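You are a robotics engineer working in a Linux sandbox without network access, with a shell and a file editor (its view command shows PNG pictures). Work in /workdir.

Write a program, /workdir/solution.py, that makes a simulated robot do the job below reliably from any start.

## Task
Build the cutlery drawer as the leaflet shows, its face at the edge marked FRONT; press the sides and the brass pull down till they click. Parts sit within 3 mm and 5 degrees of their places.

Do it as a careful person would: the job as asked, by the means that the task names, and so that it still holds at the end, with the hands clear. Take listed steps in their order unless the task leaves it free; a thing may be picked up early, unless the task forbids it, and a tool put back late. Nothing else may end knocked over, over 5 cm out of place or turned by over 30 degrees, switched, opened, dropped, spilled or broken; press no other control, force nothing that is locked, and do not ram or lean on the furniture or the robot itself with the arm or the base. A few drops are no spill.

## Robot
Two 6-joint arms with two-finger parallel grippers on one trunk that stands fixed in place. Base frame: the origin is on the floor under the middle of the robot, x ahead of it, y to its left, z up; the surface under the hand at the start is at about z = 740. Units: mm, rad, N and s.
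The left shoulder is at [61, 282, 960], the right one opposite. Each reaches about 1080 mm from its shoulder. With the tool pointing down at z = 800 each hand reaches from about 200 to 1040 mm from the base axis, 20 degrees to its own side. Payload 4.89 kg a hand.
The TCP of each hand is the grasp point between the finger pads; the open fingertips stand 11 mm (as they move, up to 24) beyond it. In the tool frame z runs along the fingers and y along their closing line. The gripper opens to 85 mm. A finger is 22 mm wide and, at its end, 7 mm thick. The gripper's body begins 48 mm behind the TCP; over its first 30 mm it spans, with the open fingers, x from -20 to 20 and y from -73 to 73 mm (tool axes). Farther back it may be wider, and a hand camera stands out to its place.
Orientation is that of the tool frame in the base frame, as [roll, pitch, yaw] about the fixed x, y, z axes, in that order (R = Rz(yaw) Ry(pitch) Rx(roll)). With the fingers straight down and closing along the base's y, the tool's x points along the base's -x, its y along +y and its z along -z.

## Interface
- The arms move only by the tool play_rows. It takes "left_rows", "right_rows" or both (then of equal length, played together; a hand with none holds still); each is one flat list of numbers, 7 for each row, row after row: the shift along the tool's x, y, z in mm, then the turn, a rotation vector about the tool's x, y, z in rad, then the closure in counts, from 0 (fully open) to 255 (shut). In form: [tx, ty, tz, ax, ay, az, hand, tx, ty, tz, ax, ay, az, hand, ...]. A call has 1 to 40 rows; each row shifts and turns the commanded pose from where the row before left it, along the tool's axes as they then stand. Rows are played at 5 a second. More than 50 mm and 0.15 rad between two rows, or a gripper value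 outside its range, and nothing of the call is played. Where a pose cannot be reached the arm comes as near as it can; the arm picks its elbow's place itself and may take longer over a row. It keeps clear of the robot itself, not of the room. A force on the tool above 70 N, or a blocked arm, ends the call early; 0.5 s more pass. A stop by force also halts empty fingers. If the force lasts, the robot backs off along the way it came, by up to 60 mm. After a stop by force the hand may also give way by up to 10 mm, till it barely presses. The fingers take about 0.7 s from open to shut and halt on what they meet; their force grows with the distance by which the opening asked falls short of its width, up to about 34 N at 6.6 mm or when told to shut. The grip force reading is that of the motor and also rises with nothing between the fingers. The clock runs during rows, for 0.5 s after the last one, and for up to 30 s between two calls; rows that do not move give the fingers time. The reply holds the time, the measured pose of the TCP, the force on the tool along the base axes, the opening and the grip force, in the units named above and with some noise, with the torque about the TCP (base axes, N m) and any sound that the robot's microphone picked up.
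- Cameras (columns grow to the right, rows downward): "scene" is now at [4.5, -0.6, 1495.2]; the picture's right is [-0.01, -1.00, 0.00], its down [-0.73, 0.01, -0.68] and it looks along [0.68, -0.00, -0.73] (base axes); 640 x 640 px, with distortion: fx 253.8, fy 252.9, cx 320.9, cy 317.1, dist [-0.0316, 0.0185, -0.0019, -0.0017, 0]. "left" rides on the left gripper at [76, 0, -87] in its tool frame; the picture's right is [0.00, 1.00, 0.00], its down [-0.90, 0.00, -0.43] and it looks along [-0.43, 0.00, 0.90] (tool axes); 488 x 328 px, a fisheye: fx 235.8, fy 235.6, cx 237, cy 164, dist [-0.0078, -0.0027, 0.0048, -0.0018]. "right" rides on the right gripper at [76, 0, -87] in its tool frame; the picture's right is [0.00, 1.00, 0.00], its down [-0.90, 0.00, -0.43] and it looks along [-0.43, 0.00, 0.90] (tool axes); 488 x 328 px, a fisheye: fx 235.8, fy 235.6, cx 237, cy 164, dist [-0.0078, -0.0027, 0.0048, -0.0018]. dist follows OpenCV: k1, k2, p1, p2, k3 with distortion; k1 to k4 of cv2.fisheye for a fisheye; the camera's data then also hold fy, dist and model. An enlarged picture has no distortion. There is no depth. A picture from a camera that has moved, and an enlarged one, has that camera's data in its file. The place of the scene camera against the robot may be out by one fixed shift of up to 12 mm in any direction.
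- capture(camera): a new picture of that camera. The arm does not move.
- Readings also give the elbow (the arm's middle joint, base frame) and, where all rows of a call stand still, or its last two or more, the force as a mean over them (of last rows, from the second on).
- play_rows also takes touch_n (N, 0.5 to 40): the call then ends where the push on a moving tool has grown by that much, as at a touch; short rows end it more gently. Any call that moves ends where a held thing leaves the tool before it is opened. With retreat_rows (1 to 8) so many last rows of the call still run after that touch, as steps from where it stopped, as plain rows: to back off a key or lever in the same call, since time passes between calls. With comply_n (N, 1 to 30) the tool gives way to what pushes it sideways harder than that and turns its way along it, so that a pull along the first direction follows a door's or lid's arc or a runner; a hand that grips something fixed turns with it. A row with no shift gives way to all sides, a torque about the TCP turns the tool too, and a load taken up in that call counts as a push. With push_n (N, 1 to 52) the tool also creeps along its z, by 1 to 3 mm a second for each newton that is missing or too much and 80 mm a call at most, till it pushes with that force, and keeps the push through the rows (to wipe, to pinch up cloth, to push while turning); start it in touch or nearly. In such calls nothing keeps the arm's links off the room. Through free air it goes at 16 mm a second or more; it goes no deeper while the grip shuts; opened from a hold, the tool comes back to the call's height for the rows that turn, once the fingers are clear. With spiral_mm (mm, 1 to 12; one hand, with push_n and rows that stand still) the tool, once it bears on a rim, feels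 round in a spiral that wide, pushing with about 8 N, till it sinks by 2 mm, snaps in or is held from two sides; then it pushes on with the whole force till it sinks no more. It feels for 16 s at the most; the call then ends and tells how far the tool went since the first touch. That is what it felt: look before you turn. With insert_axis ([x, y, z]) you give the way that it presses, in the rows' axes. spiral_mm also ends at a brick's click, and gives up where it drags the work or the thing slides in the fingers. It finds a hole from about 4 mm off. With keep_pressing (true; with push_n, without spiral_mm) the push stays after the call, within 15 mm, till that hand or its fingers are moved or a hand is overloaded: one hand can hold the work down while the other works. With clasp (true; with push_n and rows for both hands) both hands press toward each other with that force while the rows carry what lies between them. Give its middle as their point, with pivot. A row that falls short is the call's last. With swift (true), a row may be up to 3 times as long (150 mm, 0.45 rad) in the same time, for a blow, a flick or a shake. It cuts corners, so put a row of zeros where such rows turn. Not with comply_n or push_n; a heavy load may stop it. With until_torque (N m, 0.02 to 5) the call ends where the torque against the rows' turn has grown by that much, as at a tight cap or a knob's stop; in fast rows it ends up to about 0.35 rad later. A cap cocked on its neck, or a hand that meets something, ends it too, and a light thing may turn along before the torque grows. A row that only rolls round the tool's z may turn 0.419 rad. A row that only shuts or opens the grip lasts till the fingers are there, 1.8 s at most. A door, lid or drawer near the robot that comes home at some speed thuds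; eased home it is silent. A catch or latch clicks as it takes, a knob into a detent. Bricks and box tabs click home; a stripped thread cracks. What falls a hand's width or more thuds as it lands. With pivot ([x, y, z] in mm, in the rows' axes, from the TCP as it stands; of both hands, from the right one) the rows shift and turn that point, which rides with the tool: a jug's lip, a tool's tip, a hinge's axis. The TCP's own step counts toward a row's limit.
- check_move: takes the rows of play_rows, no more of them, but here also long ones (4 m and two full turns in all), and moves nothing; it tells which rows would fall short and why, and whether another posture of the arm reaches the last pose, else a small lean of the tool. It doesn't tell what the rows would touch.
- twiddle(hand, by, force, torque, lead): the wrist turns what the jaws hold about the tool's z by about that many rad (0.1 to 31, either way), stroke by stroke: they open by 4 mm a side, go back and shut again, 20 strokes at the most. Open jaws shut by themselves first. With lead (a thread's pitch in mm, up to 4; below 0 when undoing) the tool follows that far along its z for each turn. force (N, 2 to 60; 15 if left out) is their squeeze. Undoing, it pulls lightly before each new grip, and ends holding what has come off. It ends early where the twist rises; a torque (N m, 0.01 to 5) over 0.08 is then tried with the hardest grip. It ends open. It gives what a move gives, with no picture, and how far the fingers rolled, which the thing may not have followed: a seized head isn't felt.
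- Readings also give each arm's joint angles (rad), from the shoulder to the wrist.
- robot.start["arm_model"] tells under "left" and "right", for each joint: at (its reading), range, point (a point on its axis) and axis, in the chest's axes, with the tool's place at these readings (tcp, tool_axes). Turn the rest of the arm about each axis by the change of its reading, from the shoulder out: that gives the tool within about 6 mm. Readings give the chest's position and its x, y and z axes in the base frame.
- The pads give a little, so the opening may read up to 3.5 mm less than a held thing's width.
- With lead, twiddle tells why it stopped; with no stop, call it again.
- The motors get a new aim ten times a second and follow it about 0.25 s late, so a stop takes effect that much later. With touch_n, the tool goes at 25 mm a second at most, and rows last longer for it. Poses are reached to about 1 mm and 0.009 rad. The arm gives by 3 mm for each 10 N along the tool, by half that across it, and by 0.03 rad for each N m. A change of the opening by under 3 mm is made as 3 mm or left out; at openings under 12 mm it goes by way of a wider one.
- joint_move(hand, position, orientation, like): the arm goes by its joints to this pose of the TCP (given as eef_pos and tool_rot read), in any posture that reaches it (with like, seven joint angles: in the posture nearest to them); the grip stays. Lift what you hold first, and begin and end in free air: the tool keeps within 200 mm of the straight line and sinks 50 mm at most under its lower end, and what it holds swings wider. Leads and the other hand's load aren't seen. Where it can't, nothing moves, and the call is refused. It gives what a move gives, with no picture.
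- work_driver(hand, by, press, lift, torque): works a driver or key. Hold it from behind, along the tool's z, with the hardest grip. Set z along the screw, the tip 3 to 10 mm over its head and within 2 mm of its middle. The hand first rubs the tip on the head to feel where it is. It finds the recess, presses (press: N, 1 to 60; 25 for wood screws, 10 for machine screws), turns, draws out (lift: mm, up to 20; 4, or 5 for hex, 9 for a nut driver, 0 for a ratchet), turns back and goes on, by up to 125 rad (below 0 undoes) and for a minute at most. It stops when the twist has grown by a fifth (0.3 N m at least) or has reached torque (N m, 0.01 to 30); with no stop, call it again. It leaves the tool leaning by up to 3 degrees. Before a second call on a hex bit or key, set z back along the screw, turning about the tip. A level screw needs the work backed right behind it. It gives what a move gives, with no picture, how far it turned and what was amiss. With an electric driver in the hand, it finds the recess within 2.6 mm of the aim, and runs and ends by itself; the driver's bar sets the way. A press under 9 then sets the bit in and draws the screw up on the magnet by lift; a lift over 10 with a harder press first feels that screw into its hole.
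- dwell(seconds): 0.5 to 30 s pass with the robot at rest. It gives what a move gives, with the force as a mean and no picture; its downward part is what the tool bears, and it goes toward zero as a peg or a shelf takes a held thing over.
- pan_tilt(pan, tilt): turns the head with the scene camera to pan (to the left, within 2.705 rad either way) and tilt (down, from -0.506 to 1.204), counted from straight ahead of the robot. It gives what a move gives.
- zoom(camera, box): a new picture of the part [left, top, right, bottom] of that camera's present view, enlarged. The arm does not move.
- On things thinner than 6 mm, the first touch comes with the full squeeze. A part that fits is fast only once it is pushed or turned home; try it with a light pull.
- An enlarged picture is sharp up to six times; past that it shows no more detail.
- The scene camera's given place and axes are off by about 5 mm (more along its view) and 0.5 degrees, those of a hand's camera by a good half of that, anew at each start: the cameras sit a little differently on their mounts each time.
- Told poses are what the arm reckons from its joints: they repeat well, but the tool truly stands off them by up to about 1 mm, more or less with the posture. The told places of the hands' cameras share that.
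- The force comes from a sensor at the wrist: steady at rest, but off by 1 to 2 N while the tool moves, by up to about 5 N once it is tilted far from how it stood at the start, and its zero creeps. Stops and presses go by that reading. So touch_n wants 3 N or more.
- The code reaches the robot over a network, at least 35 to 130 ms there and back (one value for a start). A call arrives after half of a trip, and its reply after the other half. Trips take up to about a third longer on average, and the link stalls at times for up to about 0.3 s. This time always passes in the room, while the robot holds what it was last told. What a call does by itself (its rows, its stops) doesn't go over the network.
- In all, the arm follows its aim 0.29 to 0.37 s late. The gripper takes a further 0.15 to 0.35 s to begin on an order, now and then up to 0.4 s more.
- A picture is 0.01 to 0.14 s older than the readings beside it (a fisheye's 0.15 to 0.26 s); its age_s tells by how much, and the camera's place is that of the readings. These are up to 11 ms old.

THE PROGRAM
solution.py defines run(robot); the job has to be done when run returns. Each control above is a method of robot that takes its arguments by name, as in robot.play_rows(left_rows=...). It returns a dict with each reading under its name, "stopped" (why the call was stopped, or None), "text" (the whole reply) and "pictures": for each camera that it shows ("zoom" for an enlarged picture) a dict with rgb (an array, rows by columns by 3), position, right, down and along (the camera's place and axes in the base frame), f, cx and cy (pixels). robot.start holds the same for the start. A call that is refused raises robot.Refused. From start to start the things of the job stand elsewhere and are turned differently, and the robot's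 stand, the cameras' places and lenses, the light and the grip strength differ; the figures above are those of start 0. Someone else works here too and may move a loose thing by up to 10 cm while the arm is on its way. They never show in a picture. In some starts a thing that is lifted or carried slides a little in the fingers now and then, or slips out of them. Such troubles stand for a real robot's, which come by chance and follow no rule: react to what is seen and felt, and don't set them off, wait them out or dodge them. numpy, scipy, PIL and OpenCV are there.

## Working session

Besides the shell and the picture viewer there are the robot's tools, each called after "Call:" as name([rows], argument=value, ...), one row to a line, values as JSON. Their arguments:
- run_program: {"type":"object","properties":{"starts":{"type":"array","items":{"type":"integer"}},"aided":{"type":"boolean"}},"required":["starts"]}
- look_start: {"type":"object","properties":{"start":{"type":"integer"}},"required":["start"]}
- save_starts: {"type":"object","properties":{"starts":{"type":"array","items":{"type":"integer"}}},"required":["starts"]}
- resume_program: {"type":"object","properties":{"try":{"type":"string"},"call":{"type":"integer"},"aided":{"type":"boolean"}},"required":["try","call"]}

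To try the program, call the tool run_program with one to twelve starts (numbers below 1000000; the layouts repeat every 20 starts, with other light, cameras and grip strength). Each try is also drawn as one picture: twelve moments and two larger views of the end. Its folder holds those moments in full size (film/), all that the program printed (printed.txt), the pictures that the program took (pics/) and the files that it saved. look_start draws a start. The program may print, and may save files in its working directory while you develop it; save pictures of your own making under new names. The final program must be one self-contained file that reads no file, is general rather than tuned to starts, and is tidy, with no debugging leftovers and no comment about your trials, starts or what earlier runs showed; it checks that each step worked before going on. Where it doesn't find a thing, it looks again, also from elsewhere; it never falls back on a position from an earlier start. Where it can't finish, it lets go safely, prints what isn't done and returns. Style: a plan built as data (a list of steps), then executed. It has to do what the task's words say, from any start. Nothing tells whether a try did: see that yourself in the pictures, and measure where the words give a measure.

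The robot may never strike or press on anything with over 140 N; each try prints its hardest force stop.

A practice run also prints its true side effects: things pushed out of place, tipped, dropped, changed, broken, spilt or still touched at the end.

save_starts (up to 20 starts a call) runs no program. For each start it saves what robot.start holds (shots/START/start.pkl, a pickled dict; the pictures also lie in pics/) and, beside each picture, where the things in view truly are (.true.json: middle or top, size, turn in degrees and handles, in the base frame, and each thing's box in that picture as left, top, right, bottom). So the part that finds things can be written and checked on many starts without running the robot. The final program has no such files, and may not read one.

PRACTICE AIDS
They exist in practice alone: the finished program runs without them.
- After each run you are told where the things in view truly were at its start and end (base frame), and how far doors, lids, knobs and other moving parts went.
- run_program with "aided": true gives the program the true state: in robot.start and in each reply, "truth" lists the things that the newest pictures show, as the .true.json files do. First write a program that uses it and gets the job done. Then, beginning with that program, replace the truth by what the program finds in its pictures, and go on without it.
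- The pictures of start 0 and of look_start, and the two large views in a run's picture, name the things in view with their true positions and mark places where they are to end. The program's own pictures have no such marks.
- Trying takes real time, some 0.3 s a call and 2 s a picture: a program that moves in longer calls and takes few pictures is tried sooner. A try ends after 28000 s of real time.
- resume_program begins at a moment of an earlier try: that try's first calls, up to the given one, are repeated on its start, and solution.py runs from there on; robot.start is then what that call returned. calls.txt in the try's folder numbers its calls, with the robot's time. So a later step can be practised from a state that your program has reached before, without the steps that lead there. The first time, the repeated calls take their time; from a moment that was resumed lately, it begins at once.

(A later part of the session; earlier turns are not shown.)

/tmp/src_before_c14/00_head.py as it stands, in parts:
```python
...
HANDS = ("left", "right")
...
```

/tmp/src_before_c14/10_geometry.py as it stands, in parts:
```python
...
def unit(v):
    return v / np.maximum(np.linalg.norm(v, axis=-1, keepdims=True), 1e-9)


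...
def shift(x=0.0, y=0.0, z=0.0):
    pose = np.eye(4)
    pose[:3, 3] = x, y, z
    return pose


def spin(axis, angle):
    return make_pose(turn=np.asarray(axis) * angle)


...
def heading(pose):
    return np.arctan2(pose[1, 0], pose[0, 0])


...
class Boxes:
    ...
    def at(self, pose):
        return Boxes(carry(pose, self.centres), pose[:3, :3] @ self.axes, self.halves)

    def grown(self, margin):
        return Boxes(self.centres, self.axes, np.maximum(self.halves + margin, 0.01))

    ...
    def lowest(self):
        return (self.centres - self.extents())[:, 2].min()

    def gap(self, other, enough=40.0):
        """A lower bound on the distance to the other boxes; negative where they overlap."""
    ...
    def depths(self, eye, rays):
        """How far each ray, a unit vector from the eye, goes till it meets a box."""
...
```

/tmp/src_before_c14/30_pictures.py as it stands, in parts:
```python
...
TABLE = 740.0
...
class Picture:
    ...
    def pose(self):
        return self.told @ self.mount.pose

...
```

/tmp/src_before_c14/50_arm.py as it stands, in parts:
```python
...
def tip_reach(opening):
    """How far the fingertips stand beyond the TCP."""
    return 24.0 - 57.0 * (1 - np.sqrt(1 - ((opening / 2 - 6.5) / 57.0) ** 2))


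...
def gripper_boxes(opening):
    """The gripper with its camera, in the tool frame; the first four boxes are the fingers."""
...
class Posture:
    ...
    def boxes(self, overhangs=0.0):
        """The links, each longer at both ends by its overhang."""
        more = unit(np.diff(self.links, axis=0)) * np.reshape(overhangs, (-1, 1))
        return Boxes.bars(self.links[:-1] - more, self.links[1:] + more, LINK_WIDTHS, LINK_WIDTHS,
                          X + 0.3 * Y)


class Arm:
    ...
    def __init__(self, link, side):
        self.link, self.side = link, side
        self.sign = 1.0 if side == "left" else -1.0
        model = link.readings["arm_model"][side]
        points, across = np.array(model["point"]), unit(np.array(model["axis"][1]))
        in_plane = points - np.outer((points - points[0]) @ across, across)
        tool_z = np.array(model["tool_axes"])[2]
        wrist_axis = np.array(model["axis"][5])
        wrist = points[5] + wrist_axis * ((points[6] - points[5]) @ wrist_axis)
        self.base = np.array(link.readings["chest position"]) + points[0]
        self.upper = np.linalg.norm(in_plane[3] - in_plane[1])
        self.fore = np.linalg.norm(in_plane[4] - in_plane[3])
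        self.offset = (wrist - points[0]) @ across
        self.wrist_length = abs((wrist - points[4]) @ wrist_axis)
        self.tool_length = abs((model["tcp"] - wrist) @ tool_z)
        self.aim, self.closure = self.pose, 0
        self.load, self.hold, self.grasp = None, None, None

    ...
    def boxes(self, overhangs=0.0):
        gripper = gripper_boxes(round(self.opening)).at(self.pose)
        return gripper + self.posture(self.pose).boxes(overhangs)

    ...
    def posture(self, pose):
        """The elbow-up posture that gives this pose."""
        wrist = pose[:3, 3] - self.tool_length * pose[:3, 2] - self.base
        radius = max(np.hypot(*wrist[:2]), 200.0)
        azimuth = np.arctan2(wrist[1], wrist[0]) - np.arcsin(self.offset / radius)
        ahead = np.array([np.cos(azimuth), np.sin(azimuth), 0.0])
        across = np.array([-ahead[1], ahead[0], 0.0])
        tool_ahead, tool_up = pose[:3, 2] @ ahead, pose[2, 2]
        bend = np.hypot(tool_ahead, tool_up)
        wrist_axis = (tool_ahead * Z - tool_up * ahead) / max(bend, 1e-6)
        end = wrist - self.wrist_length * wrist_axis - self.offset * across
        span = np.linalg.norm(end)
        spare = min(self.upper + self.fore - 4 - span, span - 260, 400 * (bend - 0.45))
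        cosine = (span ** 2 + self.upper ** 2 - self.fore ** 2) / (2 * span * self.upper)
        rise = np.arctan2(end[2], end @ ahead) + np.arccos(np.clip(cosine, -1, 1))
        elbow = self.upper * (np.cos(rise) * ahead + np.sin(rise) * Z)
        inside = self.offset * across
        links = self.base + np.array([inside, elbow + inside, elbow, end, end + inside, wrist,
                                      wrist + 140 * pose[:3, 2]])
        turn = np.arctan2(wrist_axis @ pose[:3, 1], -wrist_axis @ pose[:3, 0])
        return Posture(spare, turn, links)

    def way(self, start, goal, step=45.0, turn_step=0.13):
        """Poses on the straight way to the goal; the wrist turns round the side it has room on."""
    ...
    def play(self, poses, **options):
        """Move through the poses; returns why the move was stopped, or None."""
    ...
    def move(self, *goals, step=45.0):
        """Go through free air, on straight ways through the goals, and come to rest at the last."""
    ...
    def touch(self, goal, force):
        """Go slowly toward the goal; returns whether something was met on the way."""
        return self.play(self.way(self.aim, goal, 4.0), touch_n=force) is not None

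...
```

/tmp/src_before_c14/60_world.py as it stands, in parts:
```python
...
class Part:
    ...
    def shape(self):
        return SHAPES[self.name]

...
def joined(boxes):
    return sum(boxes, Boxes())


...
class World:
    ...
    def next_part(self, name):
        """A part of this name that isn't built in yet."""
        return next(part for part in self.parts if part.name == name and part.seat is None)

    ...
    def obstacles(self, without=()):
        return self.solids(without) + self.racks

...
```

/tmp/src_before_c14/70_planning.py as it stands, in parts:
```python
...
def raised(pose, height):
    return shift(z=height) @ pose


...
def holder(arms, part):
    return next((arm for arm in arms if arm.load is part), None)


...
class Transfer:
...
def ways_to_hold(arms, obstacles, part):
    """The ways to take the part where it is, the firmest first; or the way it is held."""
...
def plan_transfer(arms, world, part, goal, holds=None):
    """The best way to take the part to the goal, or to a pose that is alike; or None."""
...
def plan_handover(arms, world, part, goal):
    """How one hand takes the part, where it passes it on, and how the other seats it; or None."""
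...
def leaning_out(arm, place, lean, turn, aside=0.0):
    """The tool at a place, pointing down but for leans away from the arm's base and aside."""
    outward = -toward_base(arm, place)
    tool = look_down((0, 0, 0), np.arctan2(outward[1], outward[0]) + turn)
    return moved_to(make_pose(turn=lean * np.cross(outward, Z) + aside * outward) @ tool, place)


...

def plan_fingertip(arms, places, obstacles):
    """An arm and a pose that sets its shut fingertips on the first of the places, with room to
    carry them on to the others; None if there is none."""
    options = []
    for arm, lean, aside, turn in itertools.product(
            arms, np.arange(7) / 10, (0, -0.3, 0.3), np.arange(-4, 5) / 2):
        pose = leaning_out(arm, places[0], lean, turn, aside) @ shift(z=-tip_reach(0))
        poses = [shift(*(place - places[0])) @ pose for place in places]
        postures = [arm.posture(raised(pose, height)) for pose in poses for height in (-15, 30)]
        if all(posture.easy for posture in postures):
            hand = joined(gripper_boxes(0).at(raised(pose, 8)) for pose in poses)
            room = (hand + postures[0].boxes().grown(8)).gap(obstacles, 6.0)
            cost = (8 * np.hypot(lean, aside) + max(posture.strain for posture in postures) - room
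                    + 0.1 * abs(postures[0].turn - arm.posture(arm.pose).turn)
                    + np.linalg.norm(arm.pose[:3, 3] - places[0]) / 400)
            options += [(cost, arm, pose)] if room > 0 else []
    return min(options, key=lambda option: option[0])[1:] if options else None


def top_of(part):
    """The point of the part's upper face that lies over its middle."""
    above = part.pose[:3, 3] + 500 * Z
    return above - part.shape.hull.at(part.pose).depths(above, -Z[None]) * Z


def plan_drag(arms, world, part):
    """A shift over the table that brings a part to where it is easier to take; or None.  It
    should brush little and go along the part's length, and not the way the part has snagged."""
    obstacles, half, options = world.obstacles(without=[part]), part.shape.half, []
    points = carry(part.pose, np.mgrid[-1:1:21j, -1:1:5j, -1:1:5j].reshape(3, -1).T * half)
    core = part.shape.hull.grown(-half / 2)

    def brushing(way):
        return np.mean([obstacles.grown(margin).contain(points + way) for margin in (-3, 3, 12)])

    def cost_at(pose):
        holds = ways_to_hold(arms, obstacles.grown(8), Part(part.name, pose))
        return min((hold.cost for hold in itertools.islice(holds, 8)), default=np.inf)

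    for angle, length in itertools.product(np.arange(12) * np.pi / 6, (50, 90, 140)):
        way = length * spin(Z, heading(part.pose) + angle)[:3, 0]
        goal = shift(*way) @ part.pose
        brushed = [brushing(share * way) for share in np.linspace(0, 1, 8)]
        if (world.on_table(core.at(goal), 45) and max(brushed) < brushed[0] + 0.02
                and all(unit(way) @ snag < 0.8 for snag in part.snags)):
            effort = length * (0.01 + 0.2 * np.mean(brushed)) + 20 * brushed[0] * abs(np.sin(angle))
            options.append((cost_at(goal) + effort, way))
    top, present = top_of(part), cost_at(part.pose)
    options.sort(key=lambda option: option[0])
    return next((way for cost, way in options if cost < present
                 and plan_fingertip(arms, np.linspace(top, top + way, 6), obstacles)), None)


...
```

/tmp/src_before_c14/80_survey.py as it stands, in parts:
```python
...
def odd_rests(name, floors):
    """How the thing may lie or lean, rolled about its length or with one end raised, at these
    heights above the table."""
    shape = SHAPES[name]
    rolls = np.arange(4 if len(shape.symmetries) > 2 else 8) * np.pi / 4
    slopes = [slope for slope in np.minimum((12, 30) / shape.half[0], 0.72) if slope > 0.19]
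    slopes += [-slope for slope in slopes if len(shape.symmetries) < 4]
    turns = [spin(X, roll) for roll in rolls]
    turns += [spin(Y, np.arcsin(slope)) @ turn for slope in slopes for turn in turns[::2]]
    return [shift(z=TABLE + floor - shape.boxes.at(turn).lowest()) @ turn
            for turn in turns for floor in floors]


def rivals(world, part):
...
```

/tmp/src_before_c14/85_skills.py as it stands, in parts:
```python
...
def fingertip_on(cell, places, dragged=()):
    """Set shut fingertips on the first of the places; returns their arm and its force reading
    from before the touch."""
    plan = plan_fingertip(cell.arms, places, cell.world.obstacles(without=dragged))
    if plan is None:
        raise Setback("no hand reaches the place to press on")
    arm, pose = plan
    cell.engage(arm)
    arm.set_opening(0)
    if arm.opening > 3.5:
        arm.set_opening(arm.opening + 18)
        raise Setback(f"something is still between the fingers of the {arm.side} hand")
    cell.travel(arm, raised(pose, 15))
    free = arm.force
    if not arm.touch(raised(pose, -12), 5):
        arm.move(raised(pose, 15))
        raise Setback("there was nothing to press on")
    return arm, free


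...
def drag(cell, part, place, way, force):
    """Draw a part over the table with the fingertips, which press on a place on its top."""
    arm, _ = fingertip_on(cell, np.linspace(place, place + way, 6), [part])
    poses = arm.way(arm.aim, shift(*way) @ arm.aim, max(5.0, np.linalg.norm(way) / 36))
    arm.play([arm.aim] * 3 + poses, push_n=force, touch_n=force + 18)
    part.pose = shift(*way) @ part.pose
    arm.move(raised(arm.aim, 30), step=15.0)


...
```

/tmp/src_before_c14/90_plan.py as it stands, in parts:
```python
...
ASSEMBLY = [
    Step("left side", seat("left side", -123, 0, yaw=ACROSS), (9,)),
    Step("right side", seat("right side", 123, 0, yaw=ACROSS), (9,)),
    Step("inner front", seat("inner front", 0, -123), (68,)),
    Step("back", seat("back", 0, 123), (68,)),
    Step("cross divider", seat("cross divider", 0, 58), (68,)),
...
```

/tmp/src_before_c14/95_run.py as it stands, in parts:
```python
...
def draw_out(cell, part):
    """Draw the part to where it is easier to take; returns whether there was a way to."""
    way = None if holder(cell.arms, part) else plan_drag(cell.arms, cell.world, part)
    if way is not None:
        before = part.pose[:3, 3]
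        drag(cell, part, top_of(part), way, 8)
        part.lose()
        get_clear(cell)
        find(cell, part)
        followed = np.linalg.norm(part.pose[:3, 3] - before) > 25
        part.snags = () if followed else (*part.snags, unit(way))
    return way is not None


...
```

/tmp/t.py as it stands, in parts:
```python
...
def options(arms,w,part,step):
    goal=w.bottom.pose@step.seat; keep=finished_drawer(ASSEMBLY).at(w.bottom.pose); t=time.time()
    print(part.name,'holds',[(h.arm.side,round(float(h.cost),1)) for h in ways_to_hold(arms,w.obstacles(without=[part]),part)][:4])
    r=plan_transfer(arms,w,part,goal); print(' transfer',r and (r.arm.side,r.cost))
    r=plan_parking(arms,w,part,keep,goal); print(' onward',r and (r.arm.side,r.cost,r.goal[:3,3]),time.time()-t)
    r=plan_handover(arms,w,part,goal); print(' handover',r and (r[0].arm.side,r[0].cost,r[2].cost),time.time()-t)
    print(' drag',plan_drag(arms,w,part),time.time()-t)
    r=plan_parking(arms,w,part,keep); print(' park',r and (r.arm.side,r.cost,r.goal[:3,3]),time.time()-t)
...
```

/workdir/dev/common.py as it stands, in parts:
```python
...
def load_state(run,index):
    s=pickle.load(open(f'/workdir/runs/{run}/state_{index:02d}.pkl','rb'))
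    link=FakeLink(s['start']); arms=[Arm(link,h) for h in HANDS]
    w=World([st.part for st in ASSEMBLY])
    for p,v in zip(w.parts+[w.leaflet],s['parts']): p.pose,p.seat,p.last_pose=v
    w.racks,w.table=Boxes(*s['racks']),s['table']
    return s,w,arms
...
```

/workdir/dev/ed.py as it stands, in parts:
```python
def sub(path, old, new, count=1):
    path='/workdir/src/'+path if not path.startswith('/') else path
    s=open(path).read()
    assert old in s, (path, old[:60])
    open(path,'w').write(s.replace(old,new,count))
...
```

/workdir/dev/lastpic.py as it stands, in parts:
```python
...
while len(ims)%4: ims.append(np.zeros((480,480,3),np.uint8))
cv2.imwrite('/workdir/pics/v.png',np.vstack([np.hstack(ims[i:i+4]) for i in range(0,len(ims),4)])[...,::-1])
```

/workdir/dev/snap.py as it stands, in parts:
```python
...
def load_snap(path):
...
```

```bash
cd /workdir && python3 - <<'E'
import cv2,numpy as np
names="776_left 779_zoom 780_zoom 784_zoom 789_right 790_zoom 791_zoom 796_zoom 799_left 800_zoom 803_zoom 812_zoom".split()
ims=[]
for n in names:
    im=cv2.imread(f'runs/034_start229/pics/{n}.png'); im=cv2.resize(im,(400,400) if 'zoom' in n else (400,269),interpolation=cv2.INTER_AREA)
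    c=np.zeros((400,400,3),np.uint8); c[:im.shape[0]]=im; cv2.putText(c,n,(4,16),0,0.55,(0,255,255),2); ims.append(c)
cv2.imwrite('pics/v.png',np.vstack([np.hstack(ims[i:i+4]) for i in range(0,len(ims),4)]))
E
```

```text
(no output)
```

View /workdir/pics/v.png

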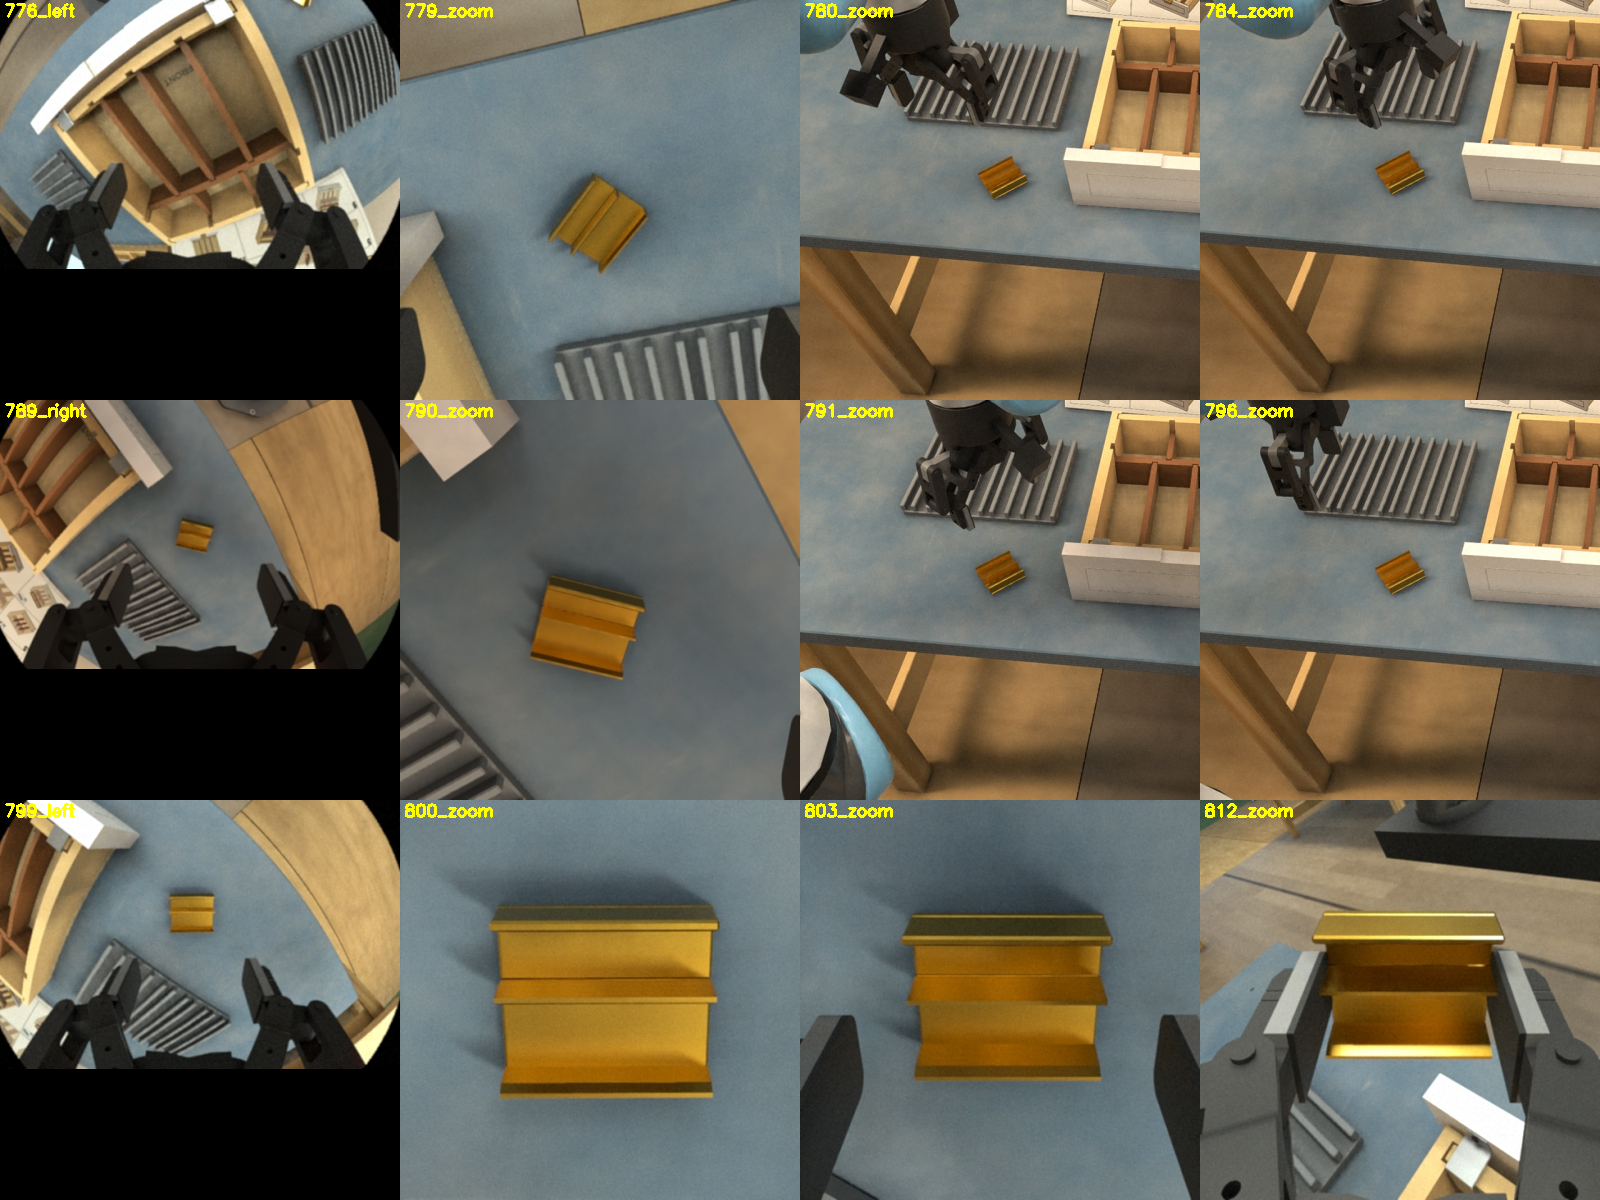

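```bash
cd /workdir && export OMP_NUM_THREADS=1 OPENBLAS_NUM_THREADS=1; ls runs/033_start31/snap_5[0-4]*; sed -n 515,536p runs/033_start31/calls.txt; cat > dev/t_hand.py <<'E'
exec(open('/workdir/dev/snap.py').read())
run,call=sys.argv[1].split(':')
s,w0,arms=load_state(run,int(sys.argv[2]))
d,w,part,pics=load_snap(sys.argv[1])
print(part.name,part.pose)
step=[st for st in ASSEMBLY if st.part==part.name][0]
goal=w.bottom.pose@step.seat
t=time.time(); h=plan_handover(arms,w,part,goal); print(time.time()-t)
g,m,tk=h
print(g.arm.side,'\n',g.grasp.tool,'\n',tk.arm.side,'\n',tk.grasp.tool,'\n',m)
for hold in (g,tk):
    for back in (0,110):
        P=m@hold.grasp.tool@shift(z=-back); po=hold.arm.posture(P)
        print(hold.arm.side,back,P[:3,3],'z',P[:3,2],'x',P[:3,0],'spare',po.spare,'turn',po.turn,'\n',po.links)
for side in HANDS: print(s['start']['arm_model'][side]['range'], s['start']['arm_model'][side]['at'])
E
python3 dev/t_hand.py 033_start31:518 13
```

```text
runs/033_start31/snap_501_find.pkl
runs/033_start31/snap_505_find.pkl
runs/033_start31/snap_510_find.pkl
runs/033_start31/snap_515_find.pkl
runs/033_start31/snap_519_confirm.pkl
runs/033_start31/snap_523_confirm.pkl
runs/033_start31/snap_531_measure.pkl
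runs/033_start31/snap_539_measure.pkl
runs/033_start31/snap_546_measure.pkl
515 1095.7 s zoom
516 1127.2 s play_rows
517 1130.6 s play_rows
518 1130.7 s capture
519 1130.8 s zoom
520 1132.7 s play_rows
521 1133.8 s play_rows
522 1133.9 s capture
523 1134.1 s zoom
524 1135.4 s play_rows
525 1137.3 s play_rows
526 1139.7 s play_rows
527 1141.2 s play_rows
528 1145.2 s play_rows
529 1145.3 s capture
530 1145.4 s zoom
531 1145.5 s zoom
532 1148.4 s play_rows
533 1155.6 s play_rows
534 1156.5 s play_rows
535 1157.4 s play_rows
536 1188.0 s play_rowsTraceback (most recent call last):
  File "/workdir/dev/t_hand.py", line 4, in <module>
    d,w,part,pics=load_snap(sys.argv[1])
                  ~~~~~~~~~^^^^^^^^^^^^^
  File "<string>", line 10, in load_snap
IndexError: list index out of range
```

```bash
cd /workdir && export OMP_NUM_THREADS=1 OPENBLAS_NUM_THREADS=1; python3 dev/t_hand.py 033_start31:519 13
```

```text
pull [[  0.14   0.99   0.   558.09]
 [  0.99  -0.14  -0.   265.72]
 [ -0.     0.    -1.   748.  ]
 [  0.     0.     0.     1.  ]]
0.528902530670166
left 
 [[  0.     1.     0.     0.  ]
 [ -1.     0.     0.     0.  ]
 [  0.     0.     1.   -14.91]
 [  0.     0.     0.     1.  ]] 
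 right 
 [[-1.    0.    0.    0.  ]
 [ 0.    1.    0.    0.  ]
 [ 0.    0.   -1.   16.12]
 [ 0.    0.    0.    1.  ]] 
 [[ -0.63   0.35  -0.7  542.  ]
 [  0.7   -0.15  -0.7    0.  ]
 [ -0.35  -0.93  -0.15 990.  ]
 [  0.     0.     0.     1.  ]]
left 0 [552.4   10.45 992.23] z [-0.7  -0.7  -0.15] x [-0.35  0.15  0.93] spare 59.498167246017154 turn 0.15666260266766757 
 [[  39.01  287.7   960.  ]
 [ 333.85  241.17 1262.51]
 [ 354.74  373.57 1262.51]
 [ 717.44  316.33 1125.18]
 [ 696.54  183.93 1125.18]
 [ 721.2   180.04 1028.44]
 [ 623.55   81.93 1007.49]]
left 110 [ 629.13   87.54 1008.69] z [-0.7  -0.7  -0.15] x [-0.35  0.15  0.93] spare 68.28031737709478 turn 0.19935883883510727 
 [[  54.67  286.16  960.  ]
 [ 391.85  272.99 1218.34]
 [ 397.09  406.93 1218.34]
 [ 781.39  391.91 1142.41]
 [ 776.16  257.97 1142.41]
 [ 797.93  257.12 1044.9 ]
 [ 700.28  159.02 1023.95]]
right 0 [530.75 -11.3  987.59] z [0.7  0.7  0.15] x [ 0.63 -0.7   0.35] spare 132.69727793491757 turn -1.8546896464771865 
 [[  18.52 -292.37  960.  ]
 [ 322.36 -193.78 1240.38]
 [ 363.74 -321.31 1240.38]
 [ 419.22 -303.3   852.75]
 [ 377.84 -175.77  852.75]
 [ 361.89 -180.95  951.37]
 [ 459.54  -82.84  972.31]]
right 110 [454.03 -88.38 971.13] z [0.7  0.7  0.15] x [ 0.63 -0.7   0.35] spare 29.369916351706422 turn -1.8135120230379156 
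 [[  44.04 -286.77  960.  ]
 [ 376.5  -247.15 1221.81]
 [ 392.37 -380.28 1221.81]
 [ 319.84 -388.93  836.69]
 [ 303.98 -255.79  836.69]
 [ 285.16 -258.04  934.91]
 [ 382.82 -159.93  955.86]]
[[-2.96706, 2.96706], [-1.65806, 1.95477], [0.0, 0.0], [0.03491, 2.86234], [-1.15192, 4.76475], [-2.96706, 2.96706], [-3.05433, 3.05433]] [0.01571, 0.11432, 0.0, 1.83591, 1.95023, 1.56888, 0.01885]
[[-2.96706, 2.96706], [-1.65806, 1.95477], [0.0, 0.0], [0.03491, 2.86234], [-1.15192, 4.76475], [-2.96706, 2.96706], [-3.05433, 3.05433]] [0.30526, 0.20298, 0.0, 1.73398, 1.93784, 1.57045, 0.30526]
```

```bash
cd /workdir && export OMP_NUM_THREADS=1 OPENBLAS_NUM_THREADS=1; cat > /tmp/e1.py <<'E'
exec(open('dev/ed.py').read())
sub('50_arm.py','''        self.tool_length = abs((model["tcp"] - wrist) @ tool_z)
''','''        self.tool_length = abs((model["tcp"] - wrist) @ tool_z)
        self.pitch_limit = model["range"][4][1] - 0.1
''')
sub('50_arm.py','''        spare = min(self.upper + self.fore - 4 - span, span - 260, 400 * (bend - 0.45))
''','')
sub('50_arm.py','''        inside = self.offset * across
''','''        forearm = np.arctan2((end - elbow) @ ahead, (end - elbow)[2]) % (2 * np.pi)
        pitch = forearm + np.arctan2(tool_ahead, -tool_up)
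        spare = min(self.upper + self.fore - 4 - span, span - 260, 400 * (bend - 0.45),
                    400 * (self.pitch_limit - pitch))
        inside = self.offset * across
''')
sub('70_planning.py','''def plan_fingertip(arms, places, obstacles):
    """An arm and a pose that sets its shut fingertips on the first of the places, with room to
    carry them on to the others; None if there is none."""''','''def plan_fingertip(arms, places, obstacles, dragged):
    """An arm and a pose that sets its shut fingertips on the first of the places, with room to
    carry them on to the others and what is dragged along; None if there is none."""''')
sub('70_planning.py','''            hand = joined(gripper_boxes(0).at(raised(pose, 8)) for pose in poses)
            room = (hand + postures[0].boxes().grown(8)).gap(obstacles, 6.0)
''','''            hands = [gripper_boxes(0).at(raised(pose, 8)) for pose in poses]
            room = min(joined([*hands, postures[0].boxes().grown(8)]).gap(obstacles, 6.0),
                       hands[0].gap(dragged))
''')
sub('70_planning.py','''def plan_drag(arms, world, part):
    """A shift over the table that brings a part to where it is easier to take; or None.  It
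    should brush little and go along the part's length, and not the way the part has snagged."""''','''def behind(part, way):
    """A spot on the table from which fingertips that go this way sweep the part along."""
    far = part.pose[:3, 3] - 500 * unit(way)
    rim = far + part.shape.hull.at(part.pose).depths(far, unit(way)[None]) * unit(way)
    return np.r_[(rim - 24 * unit(way))[:2], TABLE]


def plan_drag(arms, world, part):
    """A place for the fingertips, behind the part or else on it, and a way from there that brings
    it to where it is easier to take; or None.  The part should brush little and go along its
    length, and not the way it has snagged."""''')
sub('70_planning.py','''            options.append((cost_at(goal) + effort, way))
    top, present = top_of(part), cost_at(part.pose)
    options.sort(key=lambda option: option[0])
    return next((way for cost, way in options if cost < present
                 and plan_fingertip(arms, np.linspace(top, top + way, 6), obstacles)), None)
''','''            cost = cost_at(goal) + effort
            options += [(cost, behind(part, way), way + 10 * unit(way)),
                        (cost + 4, top_of(part), way)]
    present = cost_at(part.pose)
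    options.sort(key=lambda option: option[0])
    return next(((place, way) for cost, place, way in options if cost < present and plan_fingertip(
        arms, np.linspace(place, place + way, 6), obstacles, part.boxes())), None)
''')
sub('85_skills.py','''    plan = plan_fingertip(cell.arms, places, cell.world.obstacles(without=dragged))
''','''    plan = plan_fingertip(cell.arms, places, cell.world.obstacles(without=dragged),
                          joined(part.boxes() for part in dragged))
''')
sub('85_skills.py','''    """Draw a part over the table with the fingertips, which press on a place on its top."""
    arm, _ = fingertip_on(cell, np.linspace(place, place + way, 6), [part])
    poses = arm.way(arm.aim, shift(*way) @ arm.aim, max(5.0, np.linalg.norm(way) / 36))
    arm.play([arm.aim] * 3 + poses, push_n=force, touch_n=force + 18)
''','''    """Draw a part over the table with the fingertips, from a place on its top or behind it."""
    arm, _ = fingertip_on(cell, np.linspace(place, place + way, 6), [part])
    if place[2] > TABLE:
        poses = arm.way(arm.aim, shift(*way) @ arm.aim, max(5.0, np.linalg.norm(way) / 36))
        arm.play([arm.aim] * 3 + poses, push_n=force, touch_n=force + 18)
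    else:
        arm.move(raised(arm.aim, 3))
        arm.touch(shift(*way) @ arm.aim, force + 10)
''')
sub('95_run.py','''    way = None if holder(cell.arms, part) else plan_drag(cell.arms, cell.world, part)
    if way is not None:
        before = part.pose[:3, 3]
        drag(cell, part, top_of(part), way, 8)
''','''    plan = None if holder(cell.arms, part) else plan_drag(cell.arms, cell.world, part)
    if plan:
        (place, way), before = plan, part.pose[:3, 3]
        drag(cell, part, place, way, 8)
''')
sub('95_run.py','''    return way is not None
''','''    return plan is not None
''')
sub('80_survey.py','''    slopes += [-slope for slope in slopes if len(shape.symmetries) < 4]
    turns = [spin(X, roll) for roll in rolls]
    turns += [spin(Y, np.arcsin(slope)) @ turn for slope in slopes for turn in turns[::2]]
''','''    turns = [spin(X, roll) for roll in rolls]
    raises = [np.arcsin(slope) for slope in slopes] + [np.pi / 2] * int(shape.half[0] < 40)
    raises += [-angle for angle in raises if len(shape.symmetries) < 4]
    turns += [spin(Y, angle) @ turn for angle in raises
              for turn in (turns[::2] if abs(angle) < 1 else turns[:1])]
''')
sub('80_survey.py','''    """How the thing may lie or lean, rolled about its length or with one end raised, at these
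    heights above the table."""''','''    """How the thing may lie or lean, rolled about its length or with one end raised, at these
    heights above the table.  A short thing may also stand on its end."""''')
E
python3 /tmp/e1.py; cat src/40_search.py; cat dev/t_fallen.py; cat dev/mk_fallen.py
```

```text
# ---------------------------------------------------------------------------------------------
# The search for a shape whose pose is not known
# ---------------------------------------------------------------------------------------------

RESTING = (6.0, 6.0, 0.7, 0.004, 0.004, 0.06)
LEANING = (8.0, 8.0, 10.0, 0.12, 0.12, 0.08)
FAR_REACHES = (10.0, 5.0, 2.5, 1.2, 0.8)
TIE = 2.0
LOOKALIKES = {"inner front": "back", "back": "inner front",
              "left side": "right side", "right side": "left side"}


class Scan:
    """Rates many poses of a shape at once against one picture.  The rest is the shape's pose
    but for its place on the table and its turn about the upright."""

    def __init__(self, picture, depths, shape, rest):
        self.picture, self.depths, self.rest = picture, depths, rest
        self.random = np.random.default_rng(0)
        self.coloured = picture.colours[shape.colour]
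        edges, up = shape.edges, rest[2, :3]
        open_above = ~shape.boxes.grown(-1.2).hide(2000 * up, edges.points + 1.5 * up)
        upper = ((unit(edges.normals) @ up).max(1) > 0.4) & open_above
        self.upper_edges = edges[upper & (np.abs(edges.tangents @ up) < 0.8)].at(rest)
        self.probes = (edges[self.random.choice(np.flatnonzero(upper), 56)]
                       + edges[self.random.choice(np.flatnonzero(~upper), 32)])
        self.weights = np.r_[np.ones(56), np.full(32, 0.6)]

    def guesses(self, region):
        """Poses that lay one of the shape's upper edges on an edge of the right colour."""
        picture = self.picture
        pixels, across, _ = picture.ridges
        columns, rows = pixels.T
        patches = cv2.erode(np.uint8(self.coloured), np.ones((3, 3), np.uint8))
        tops = picture.on_level(pixels, self.upper_edges.points[:, 2].max())
        wanted = ((cv2.dilate(patches, np.ones((7, 7), np.uint8))[rows, columns] > 0)
                  & (np.linalg.norm(tops - picture.eye, axis=1) < self.depths[rows, columns])
                  & within(region, tops))
        count = min(4 * wanted.sum(), 3000)
        if count < 100:
            return np.zeros((0, 4, 4))
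        chosen = self.random.choice(np.flatnonzero(wanted), count)
        edges = self.upper_edges[self.random.integers(len(self.upper_edges.points), size=count)]
        pixels, along = pixels[chosen], across[chosen] @ [[0, 1], [-1, 0]]
        first = picture.on_level(pixels, edges.points[:, 2:])
        planes = np.cross(picture.rays(pixels), picture.rays(pixels + along)).T
        ways = edges.tangents.T
        cosines = -planes[2] * ways[2] / (np.hypot(*planes[:2]) * np.hypot(*ways[:2]))
        yaws = (np.arctan2(*planes[1::-1]) - np.arctan2(*ways[1::-1])
                + np.arccos(np.clip(cosines, -1, 1)) * self.random.choice((-1, 1), count))
        turns = Rotation.from_rotvec(yaws[:, None] * Z).as_matrix()
        poses = np.tile(self.rest, (count, 1, 1))
        poses[:, :3, :3] = turns @ self.rest[:3, :3]
        poses[:, :2, 3] = (first - (turns @ edges.points[..., None])[..., 0])[:, :2]
        return poses[np.argsort(-self.rate(poses, 6.0, slice(0, 72, 4)))[:400]]

    def rate(self, poses, tolerance, which=slice(None)):
        """How well each pose agrees with the picture's edges and colours, from 0 to 1."""
        picture, probes, weights = self.picture, self.probes[which], self.weights[which]
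        turns, places = poses[:, :3, :3].transpose(0, 2, 1), poses[:, None, :3, 3]
        eyes = ((picture.eye - places) @ poses[:, :3, :3])[:, 0]
        planes = probes.normals @ probes.points[..., None]
        facing = ((probes.normals @ eyes.T).T > planes.T).any(1)
        points = probes.points @ turns + places
        pixels = picture.project(points)
        along = picture.project(points + probes.tangents @ turns) - pixels
        inner = picture.project((probes.points - 2 * unit(probes.normals).sum(1)) @ turns + places)
        shown = picture.shows(pixels) & picture.shows(inner)
        at, inside = (tuple(np.moveaxis(np.rint(p[..., ::-1]).astype(int) * shown[..., None], 2, 0))
                      for p in (pixels, inner))
        shown &= np.linalg.norm(points - picture.eye, axis=2) < self.depths[at]
        direction = np.rint(np.arctan2(along[..., 0], -along[..., 1]) * 8 / np.pi).astype(int) % 8
        misses = picture.ridges[2][(direction, *at)] / (4 + 4 * tolerance * picture.scale(places))
        values = np.maximum(1 - 0.7 * misses, 0.3) * (0.2 + 0.8 * self.coloured[inside])
        return (np.where(shown, values, 0.35) * facing) @ weights / (facing @ weights + 1e-6)


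def climb(scans, poses, spread, tries=32):
    """Improve each pose by trying smaller and smaller random changes."""
    random = scans[0].random
    for size in (1.0, 0.6, 0.4, 0.2):
        changes = random.normal(size=(len(poses), tries, 6)) * size * np.array(spread)
        changes *= random.random(changes.shape) < 0.6
        changes[:, 0] = 0
        trials = np.repeat(poses, tries, 0)
        turns = Rotation.from_rotvec(changes[..., 3:].reshape(-1, 3)).as_matrix()
        trials[:, :3, :3] = turns @ trials[:, :3, :3]
        trials[:, :3, 3] += changes[..., :3].reshape(-1, 3)
        rates = np.mean([scan.rate(trials, 1 + 5 * size) for scan in scans], 0).reshape(-1, tries)
        poses = trials[np.arange(len(poses)) * tries + rates.argmax(1)]
    return poses, rates.max(1)


def distinct(poses, rates, count, apart):
    """The best rated poses that differ from each other."""
    marks = np.concatenate([poses[:, :3, 3], 40 * poses[:, :3, :3].reshape(-1, 9)], 1)
    rates, chosen = rates.copy(), []
    while len(chosen) < count and rates.max(initial=0) > 0:
        chosen.append(rates.argmax())
        rates[np.linalg.norm(marks - marks[chosen[-1]], axis=1) < apart] = 0
    return poses[chosen]


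def best_rated(poses, pictures, shape, known, count):
    scans = (Scan(picture, picture.depths(known), shape, poses[0]) for picture in pictures)
    return distinct(poses, sum(scan.rate(poses, 3.0) for scan in scans), count, 8)


def variations(pictures, shape, pose, known):
    """The likeliest poses that come of tipping the shape about a long edge or about an end, or
    of shifting it along its length."""
    hinges = [(shape.half * (0, y, z), X, 0.6) for y in (-1, 1) for z in (-1, 1)]
    hinges += [(shape.half * (x, 0, 0), unit(np.cross(pose[2, :3], X)), 0.25) for x in (-1, 1)]
    tipped = [pose @ shift(*place) @ spin(axis, angle) @ shift(*-place)
              for place, axis, most in hinges for angle in np.linspace(-most, most, 40)]
    shifted = [way @ shift(side * along) for way in (pose, pose @ HALF_TURN["z"])
               for side in (-1, 1) for along in range(6, 100, 3)]
    crosswise = copy.copy(shape)
    crosswise.edges = shape.edges[np.abs(shape.edges.tangents[:, 0]) < 0.5]
    return [*best_rated(np.array(tipped), pictures, shape, known, 4),
            *best_rated(np.array(shifted), pictures, crosswise, known, 2)]


def has_room(shape, pose, known):
    """Whether the shape keeps out of the known boxes, but for a corner that may have moved one."""
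    inside = np.mgrid[-0.9:0.9:9j, -0.4:0.4:2j, -0.7:0.7:3j].reshape(3, -1).T * shape.half
    return shape.boxes.at(pose).gap(known) > -7 or known.contain(carry(pose, inside)).mean() < 0.1


def floats(shape, pose, known):
    """Whether the shape rests neither on the known boxes nor on the table or a rack."""
    boxes = shape.boxes.at(pose)
    return boxes.lowest() > TABLE + 30 and boxes.gap(known) > 3


def candidates(pictures, shape, rests, spread, known, region, count):
    """The likeliest poses of the shape in a region of the table."""
    found, ratings = [np.zeros((0, 4, 4))], [np.zeros(0)]
    for picture in pictures:
        depths = picture.depths(known)
        for rest in rests:
            scan = Scan(picture, depths, shape, rest)
            poses = scan.guesses(region)
            rates = scan.rate(poses, 5.0)
            poses = distinct(poses, rates * (rates > 0.42), 8, 12)
            if len(poses):
                poses, rates = climb([scan], poses, spread)
                found.append(poses)
                ratings.append(rates * (rates > 0.42) * within(region, poses[:, :3, 3])
                               * [has_room(shape, pose, known) for pose in poses])
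    return distinct(np.concatenate(found), np.concatenate(ratings), count, 8)


def agreed(pictures, shape, poses, known, count):
    """The poses that agree best with all of the pictures, once they are moved to suit them.
    Only the first poses and those that agree best as they are get moved."""
    depths, climbed = [picture.depths(known) for picture in pictures], []

    def scans(pose):
        return [Scan(picture, depth, shape, pose) for picture, depth in zip(pictures, depths)]

    def agreement(pose):
        return sum(scan.rate(pose[None], 4.0)[0] for scan in scans(pose))

    for pose in [*poses[:20], *sorted(poses[20:], key=agreement)[-14:]]:
        roughly, _ = climb(scans(pose), pose[None], 1.5 * np.array(LEANING), 64)
        (pose,), (rate,) = climb(scans(pose), roughly, LEANING)
        climbed.append((pose, rate * has_room(shape, pose, known)))
    return distinct(*map(np.array, zip(*climbed)), count, 8) if climbed else []


@dataclass
class Finding:
    """A fitted pose.  The score tells what share of the shape the pictures bear out, the merit
    how much that is in all, and the evidence how much its details speak for it rather than for
    a like one."""
    pose: np.ndarray
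    score: float
    merit: float
    evidence: float


def judge(pictures, shape, pose, known):
    borne_out, total, evidence = 0.0, 12.0, 0.0
    for picture in pictures:
        edges, support = Sighting(picture, shape, Estimate(pose, RESTING), known).support()
        inner = edges.points - 2 * unit(edges.normals).sum(1)
        coloured = picture.at_points(picture.colours[shape.colour], inner)
        weights = (np.where((unit(edges.normals)[..., 2] > 0.4).any(1), 1.0, 0.35)
                   * np.minimum(picture.scale(edges.points), 1) ** 2
                   * (picture.at_points(picture.explained, edges.points) == 0))
        borne_out += weights @ (support * (0.5 + 0.5 * coloured))
        total += weights.sum()
        evidence += (weights * (support - 0.4))[edges.details].sum()
    return Finding(pose, borne_out / total, borne_out - 0.33 * total, evidence)


def likeliest(findings):
    """Of the findings that fit about equally well, the one that explains the most; or None."""
    findings = list(filter(None, findings))
    least = max((finding.score for finding in findings), default=0) - 0.1
    return max((finding for finding in findings if finding.score > least),
               key=lambda finding: finding.merit, default=None)


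def refine(pictures, shape, pose, spread, known, reaches=(3.0, 1.5, 0.8), mounts=()):
    estimate = Estimate(pose, spread)
    sightings = [Sighting(picture, shape, estimate, known) for picture in pictures]
    fit(sightings, [estimate, *mounts], reaches)
    return judge(pictures, shape, estimate.pose, known)


def turned_about(pose):
    """The other poses that give a part the same outline, but for those that turn it upside down."""
    return [pose @ HALF_TURN[axis] for axis in ("z" if pose[2, 2] > 0.9 else "xyz")]


def depth_in_table(shape, pose):
    return max(0, TABLE - shape.boxes.at(pose).lowest())


def identify(name, poses, pictures, spread, known, rivals):
    """The best of the poses at which the pictures show this part rather than one of its rivals."""
    shape, findings = SHAPES[name], []
    for pose in poses:
        fitted = refine(pictures, shape, pose, spread, known)
        if spread is LEANING:
            fits = fitted, refine(pictures, shape, pose, spread, known, FAR_REACHES)
            fitted = likeliest(each for each in fits if not floats(shape, each.pose, known))
        if not fitted:
            continue
        ways = [fitted, *(judge(pictures, shape, way, known) for way in turned_about(fitted.pose))]
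        best = max(ways, key=lambda way: (way.evidence + TIE * (way is fitted)
                                          - 2 * depth_in_table(shape, way.pose)))
        if best is not fitted:
            best = refine(pictures, shape, best.pose, spread, known, (1.5, 0.8))
        others = [judge(pictures, SHAPES[rival], way.pose, known).evidence
                  for rival in rivals for way in ways]
        if has_room(shape, best.pose, known) and best.evidence + TIE > max(others, default=-np.inf):
            findings.append(best)
    return likeliest(findings)


exec(open('/workdir/dev/t_site.py').read().split("if __name__")[0])
F=pickle.load(open('/workdir/data/fallen.pkl','rb')); ims=[]
for a in (sys.argv[1:] or F):
    d,w,part,pics=load_snap(a); part.pose=F[a]; _,_,arms=load_state(a.split(':')[0],1)
    step=next(s for s in ASSEMBLY if s.part==part.name); goal=w.bottom.pose@step.seat; t=time.time()
    holds=list(ways_to_hold(arms,w.obstacles(without=[part]),part))
    tr=plan_transfer(arms,w,part,goal); ho=plan_handover(arms,w,part,goal); way=plan_drag(arms,w,part)
    print(a,part.name,'holds',len(holds),'transfer',tr and tr.cost,'handover',ho is not None,'drag',way,round(time.time()-t,1))
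    ex=[(part.boxes(),(0,0,255))]
    if way is not None:
        ex.append((part.shape.boxes.at(shift(*way)@part.pose),(0,160,0)))
        arm,pose=plan_fingertip(arms,[top_of(part),top_of(part)+way],w.obstacles(without=[part])); ex.append((gripper_boxes(0).at(pose)[:4],(200,0,200)))
    im=topview(w,ex,write=False); y,x=int(1200-part.pose[0,3]),int(700-part.pose[1,3]); im=np.pad(im,((300,300),(300,300),(0,0)),constant_values=255)[y+50:y+550,x+50:x+550].copy()
    cv2.putText(im,a,(4,16),0,0.55,(0,0,0),1); ims.append(im)
while len(ims)%3: ims.append(np.zeros((500,500,3),np.uint8))
cv2.imwrite('/workdir/pics/v.png',np.vstack([np.hstack(ims[i:i+3]) for i in range(0,len(ims),3)]))
# collect worlds with a found fallen part for planning tests
exec(open('/workdir/dev/snap.py').read())
import os
out=pickle.load(open('/workdir/data/fallen.pkl','rb')) if os.path.exists('/workdir/data/fallen.pkl') else {}
for a in sys.argv[1:]:
    d,w,part,pics=load_snap(a)
    f=search_around(w,part,pics,d['last'],None); w.accept(part,f,0.4)
    out[a]=part.pose; print(a,part.name,f.score,part.pose[:3,3])
pickle.dump(out,open('/workdir/data/fallen.pkl','wb'))
```

```bash
cd /workdir && export OMP_NUM_THREADS=1 OPENBLAS_NUM_THREADS=1; cat > dev/t_rake.py <<'E'
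exec(open('/workdir/dev/snap.py').read())
runs=sys.argv[1:] or [r.split('/')[-1] for r in sorted(glob.glob('/workdir/runs/03[12]_*'))]
for run in runs:
  for idx in (13,14):
    s,w,arms=load_state(run,idx)
    step=ASSEMBLY[idx-2]; part=w.next_part(step.part); goal=w.bottom.pose@step.seat
    if part.pose is None: print(run,part.name,'unknown'); continue
    t=time.time()
    if plan_transfer(arms,w,part,goal): continue
    holds=list(ways_to_hold(arms,w.obstacles(without=[part]),part))
    plan=plan_drag(arms,w,part)
    print(run,part.name,part.pose[:3,3].round(),round(np.degrees(heading(part.pose))),'holds',len(holds),'drag',plan,round(time.time()-t,1))
    if plan:
        arm,pose=plan_fingertip(arms,np.linspace(plan[0],plan[0]+plan[1],6),w.obstacles(without=[part]),part.boxes())
        print('    ',arm.side,'z',pose[:3,2],'x',pose[:3,0],'gap',gripper_boxes(0).at(raised(pose,5)).gap(part.boxes()))
E
python3 dev/t_rake.py; python3 dev/t_hand.py 033_start31:519 13
```

```text
031_start206 pull [1009.  217.  748.] 99 holds 0 drag (array([1053.55,  199.59,  740.  ]), array([-93.17,  36.32,   0.  ])) 2.0
     left z [ 0.4  -0.38 -0.83] x [-0.9  -0.34 -0.28] gap 1.5818548424704666
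031_start209 pull [1009.  349.  748.] 148 holds 0 drag (array([966.66, 326.69, 740.  ]), array([53.12, 27.9 ,  0.  ])) 5.2
     left z [ 0.44 -0.33 -0.83] x [ 0.11  0.94 -0.32] gap 4.19833995254794
032_start213 pull [951. 460. 748.] -65 holds 80 drag None 1.6
032_start217 pull [1099.  310.  748.] -172 holds 0 drag (array([1099.36,  309.98,  756.  ]), array([-138.6 ,  -19.78,    0.  ])) 4.0
     left z [ 0.56 -0.06 -0.83] x [ 0.05  1.   -0.04] gap 0.3364362131178704
pull [[  0.14   0.99   0.   558.09]
 [  0.99  -0.14  -0.   265.72]
 [ -0.     0.    -1.   748.  ]
 [  0.     0.     0.     1.  ]]
1.0443906784057617
left 
 [[  0.     1.     0.     0.  ]
 [ -1.     0.     0.     0.  ]
 [  0.     0.     1.   -14.91]
 [  0.     0.     0.     1.  ]] 
 right 
 [[-0.94  0.   -0.34  5.03]
 [ 0.    1.    0.    0.  ]
 [ 0.34  0.   -0.94 18.56]
 [ 0.    0.    0.    1.  ]] 
 [[  0.39  -0.74   0.54 542.  ]
 [ -0.49  -0.67  -0.55   0.  ]
 [  0.78  -0.05  -0.63 990.  ]
 [  0.     0.     0.     1.  ]]
left 0 [533.88   8.26 999.39] z [ 0.54 -0.55 -0.63] x [0.74 0.67 0.05] spare 112.38866867404226 turn 1.9118872443904718 
 [[  11.08  295.27  960.  ]
 [ 101.61  259.86 1373.71]
 [ 150.44  384.69 1373.71]
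 [ 389.12  291.34 1077.07]
 [ 340.3   166.51 1077.07]
 [ 402.1   142.34 1151.77]
 [ 478.33   64.78 1063.62]]
left 110 [ 473.98   69.21 1068.66] z [ 0.54 -0.55 -0.63] x [0.74 0.67 0.05] spare 62.085530128562084 turn 1.9867770630385313 
 [[  24.3   290.88  960.  ]
 [ -27.26  305.08 1381.6 ]
 [   8.34  434.3  1381.6 ]
 [ 311.95  350.66 1148.12]
 [ 276.34  221.43 1148.12]
 [ 342.2   203.29 1221.04]
 [ 418.43  125.72 1132.88]]
right 0 [554.08 -12.77 982.22] z [-0.65  0.69  0.33] x [-0.18  0.27 -0.94] spare 68.50304231289218 turn 2.637794021329473 
 [[  38.68 -287.52  960.  ]
 [ 411.76 -227.71 1154.63]
 [ 432.98 -360.09 1154.63]
 [ 783.57 -303.89  988.55]
 [ 762.35 -171.51  988.55]
 [ 710.57 -179.81  903.37]
 [ 620.07  -83.21  948.96]]
right 110 [625.19 -88.67 946.39] z [-0.65  0.69  0.33] x [-0.18  0.27 -0.94] spare 38.348826742019355 turn 2.725909461299671 
 [[  54.33 -285.94  960.  ]
 [ 459.4  -269.1  1087.61]
 [ 464.97 -403.06 1087.61]
 [ 833.89 -387.73  956.01]
 [ 828.32 -253.77  956.01]
 [ 781.67 -255.71  867.54]
 [ 691.18 -159.11  913.14]]
[[-2.96706, 2.96706], [-1.65806, 1.95477], [0.0, 0.0], [0.03491, 2.86234], [-1.15192, 4.76475], [-2.96706, 2.96706], [-3.05433, 3.05433]] [0.01571, 0.11432, 0.0, 1.83591, 1.95023, 1.56888, 0.01885]
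[[-2.96706, 2.96706], [-1.65806, 1.95477], [0.0, 0.0], [0.03491, 2.86234], [-1.15192, 4.76475], [-2.96706, 2.96706], [-3.05433, 3.05433]] [0.30526, 0.20298, 0.0, 1.73398, 1.93784, 1.57045, 0.30526]
```

```bash
cd /workdir && export OMP_NUM_THREADS=1 OPENBLAS_NUM_THREADS=1; cat > /tmp/e2.py <<'E'
exec(open('dev/ed.py').read())
sub('70_planning.py','''            arms, np.arange(7) / 10, (0, -0.3, 0.3), np.arange(-4, 5) / 2):
        pose = leaning_out(arm, places[0], lean, turn, aside) @ shift(z=-tip_reach(0))
''','''            arms, np.arange(10) / 10, (0, -0.3, 0.3), np.arange(-4, 8) * np.pi / 6):
        pose = leaning_out(arm, places[0], lean, turn, aside) @ shift(z=-tip_reach(0))
        pose = raised(pose, places[0][2] - gripper_boxes(0)[:4].at(pose).lowest())
''')
sub('70_planning.py','''            hands = [gripper_boxes(0).at(raised(pose, 8)) for pose in poses]
''','''            hands = [gripper_boxes(0).at(raised(pose, 6)) for pose in poses]
''')
sub('70_planning.py','''                       hands[0].gap(dragged))
''','''                       hands[0].gap(dragged), hands[0][4:].lowest() - TABLE - 14)
''')
E
python3 /tmp/e2.py; python3 dev/t_rake.py $(for s in 101 106 117 126 129 133 141 161 177 181 186 189 193 197 201 206 209 213 217; do ls runs | grep "_start$s$" | tail -1; done)
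```

```text
Traceback (most recent call last):
  File "/workdir/dev/t_rake.py", line 5, in <module>
    s,w,arms=load_state(run,idx)
             ~~~~~~~~~~^^^^^^^^^
  File "<string>", line 70, in load_state
FileNotFoundError: [Errno 2] No such file or directory: '/workdir/runs/021_start101/state_13.pkl'
```

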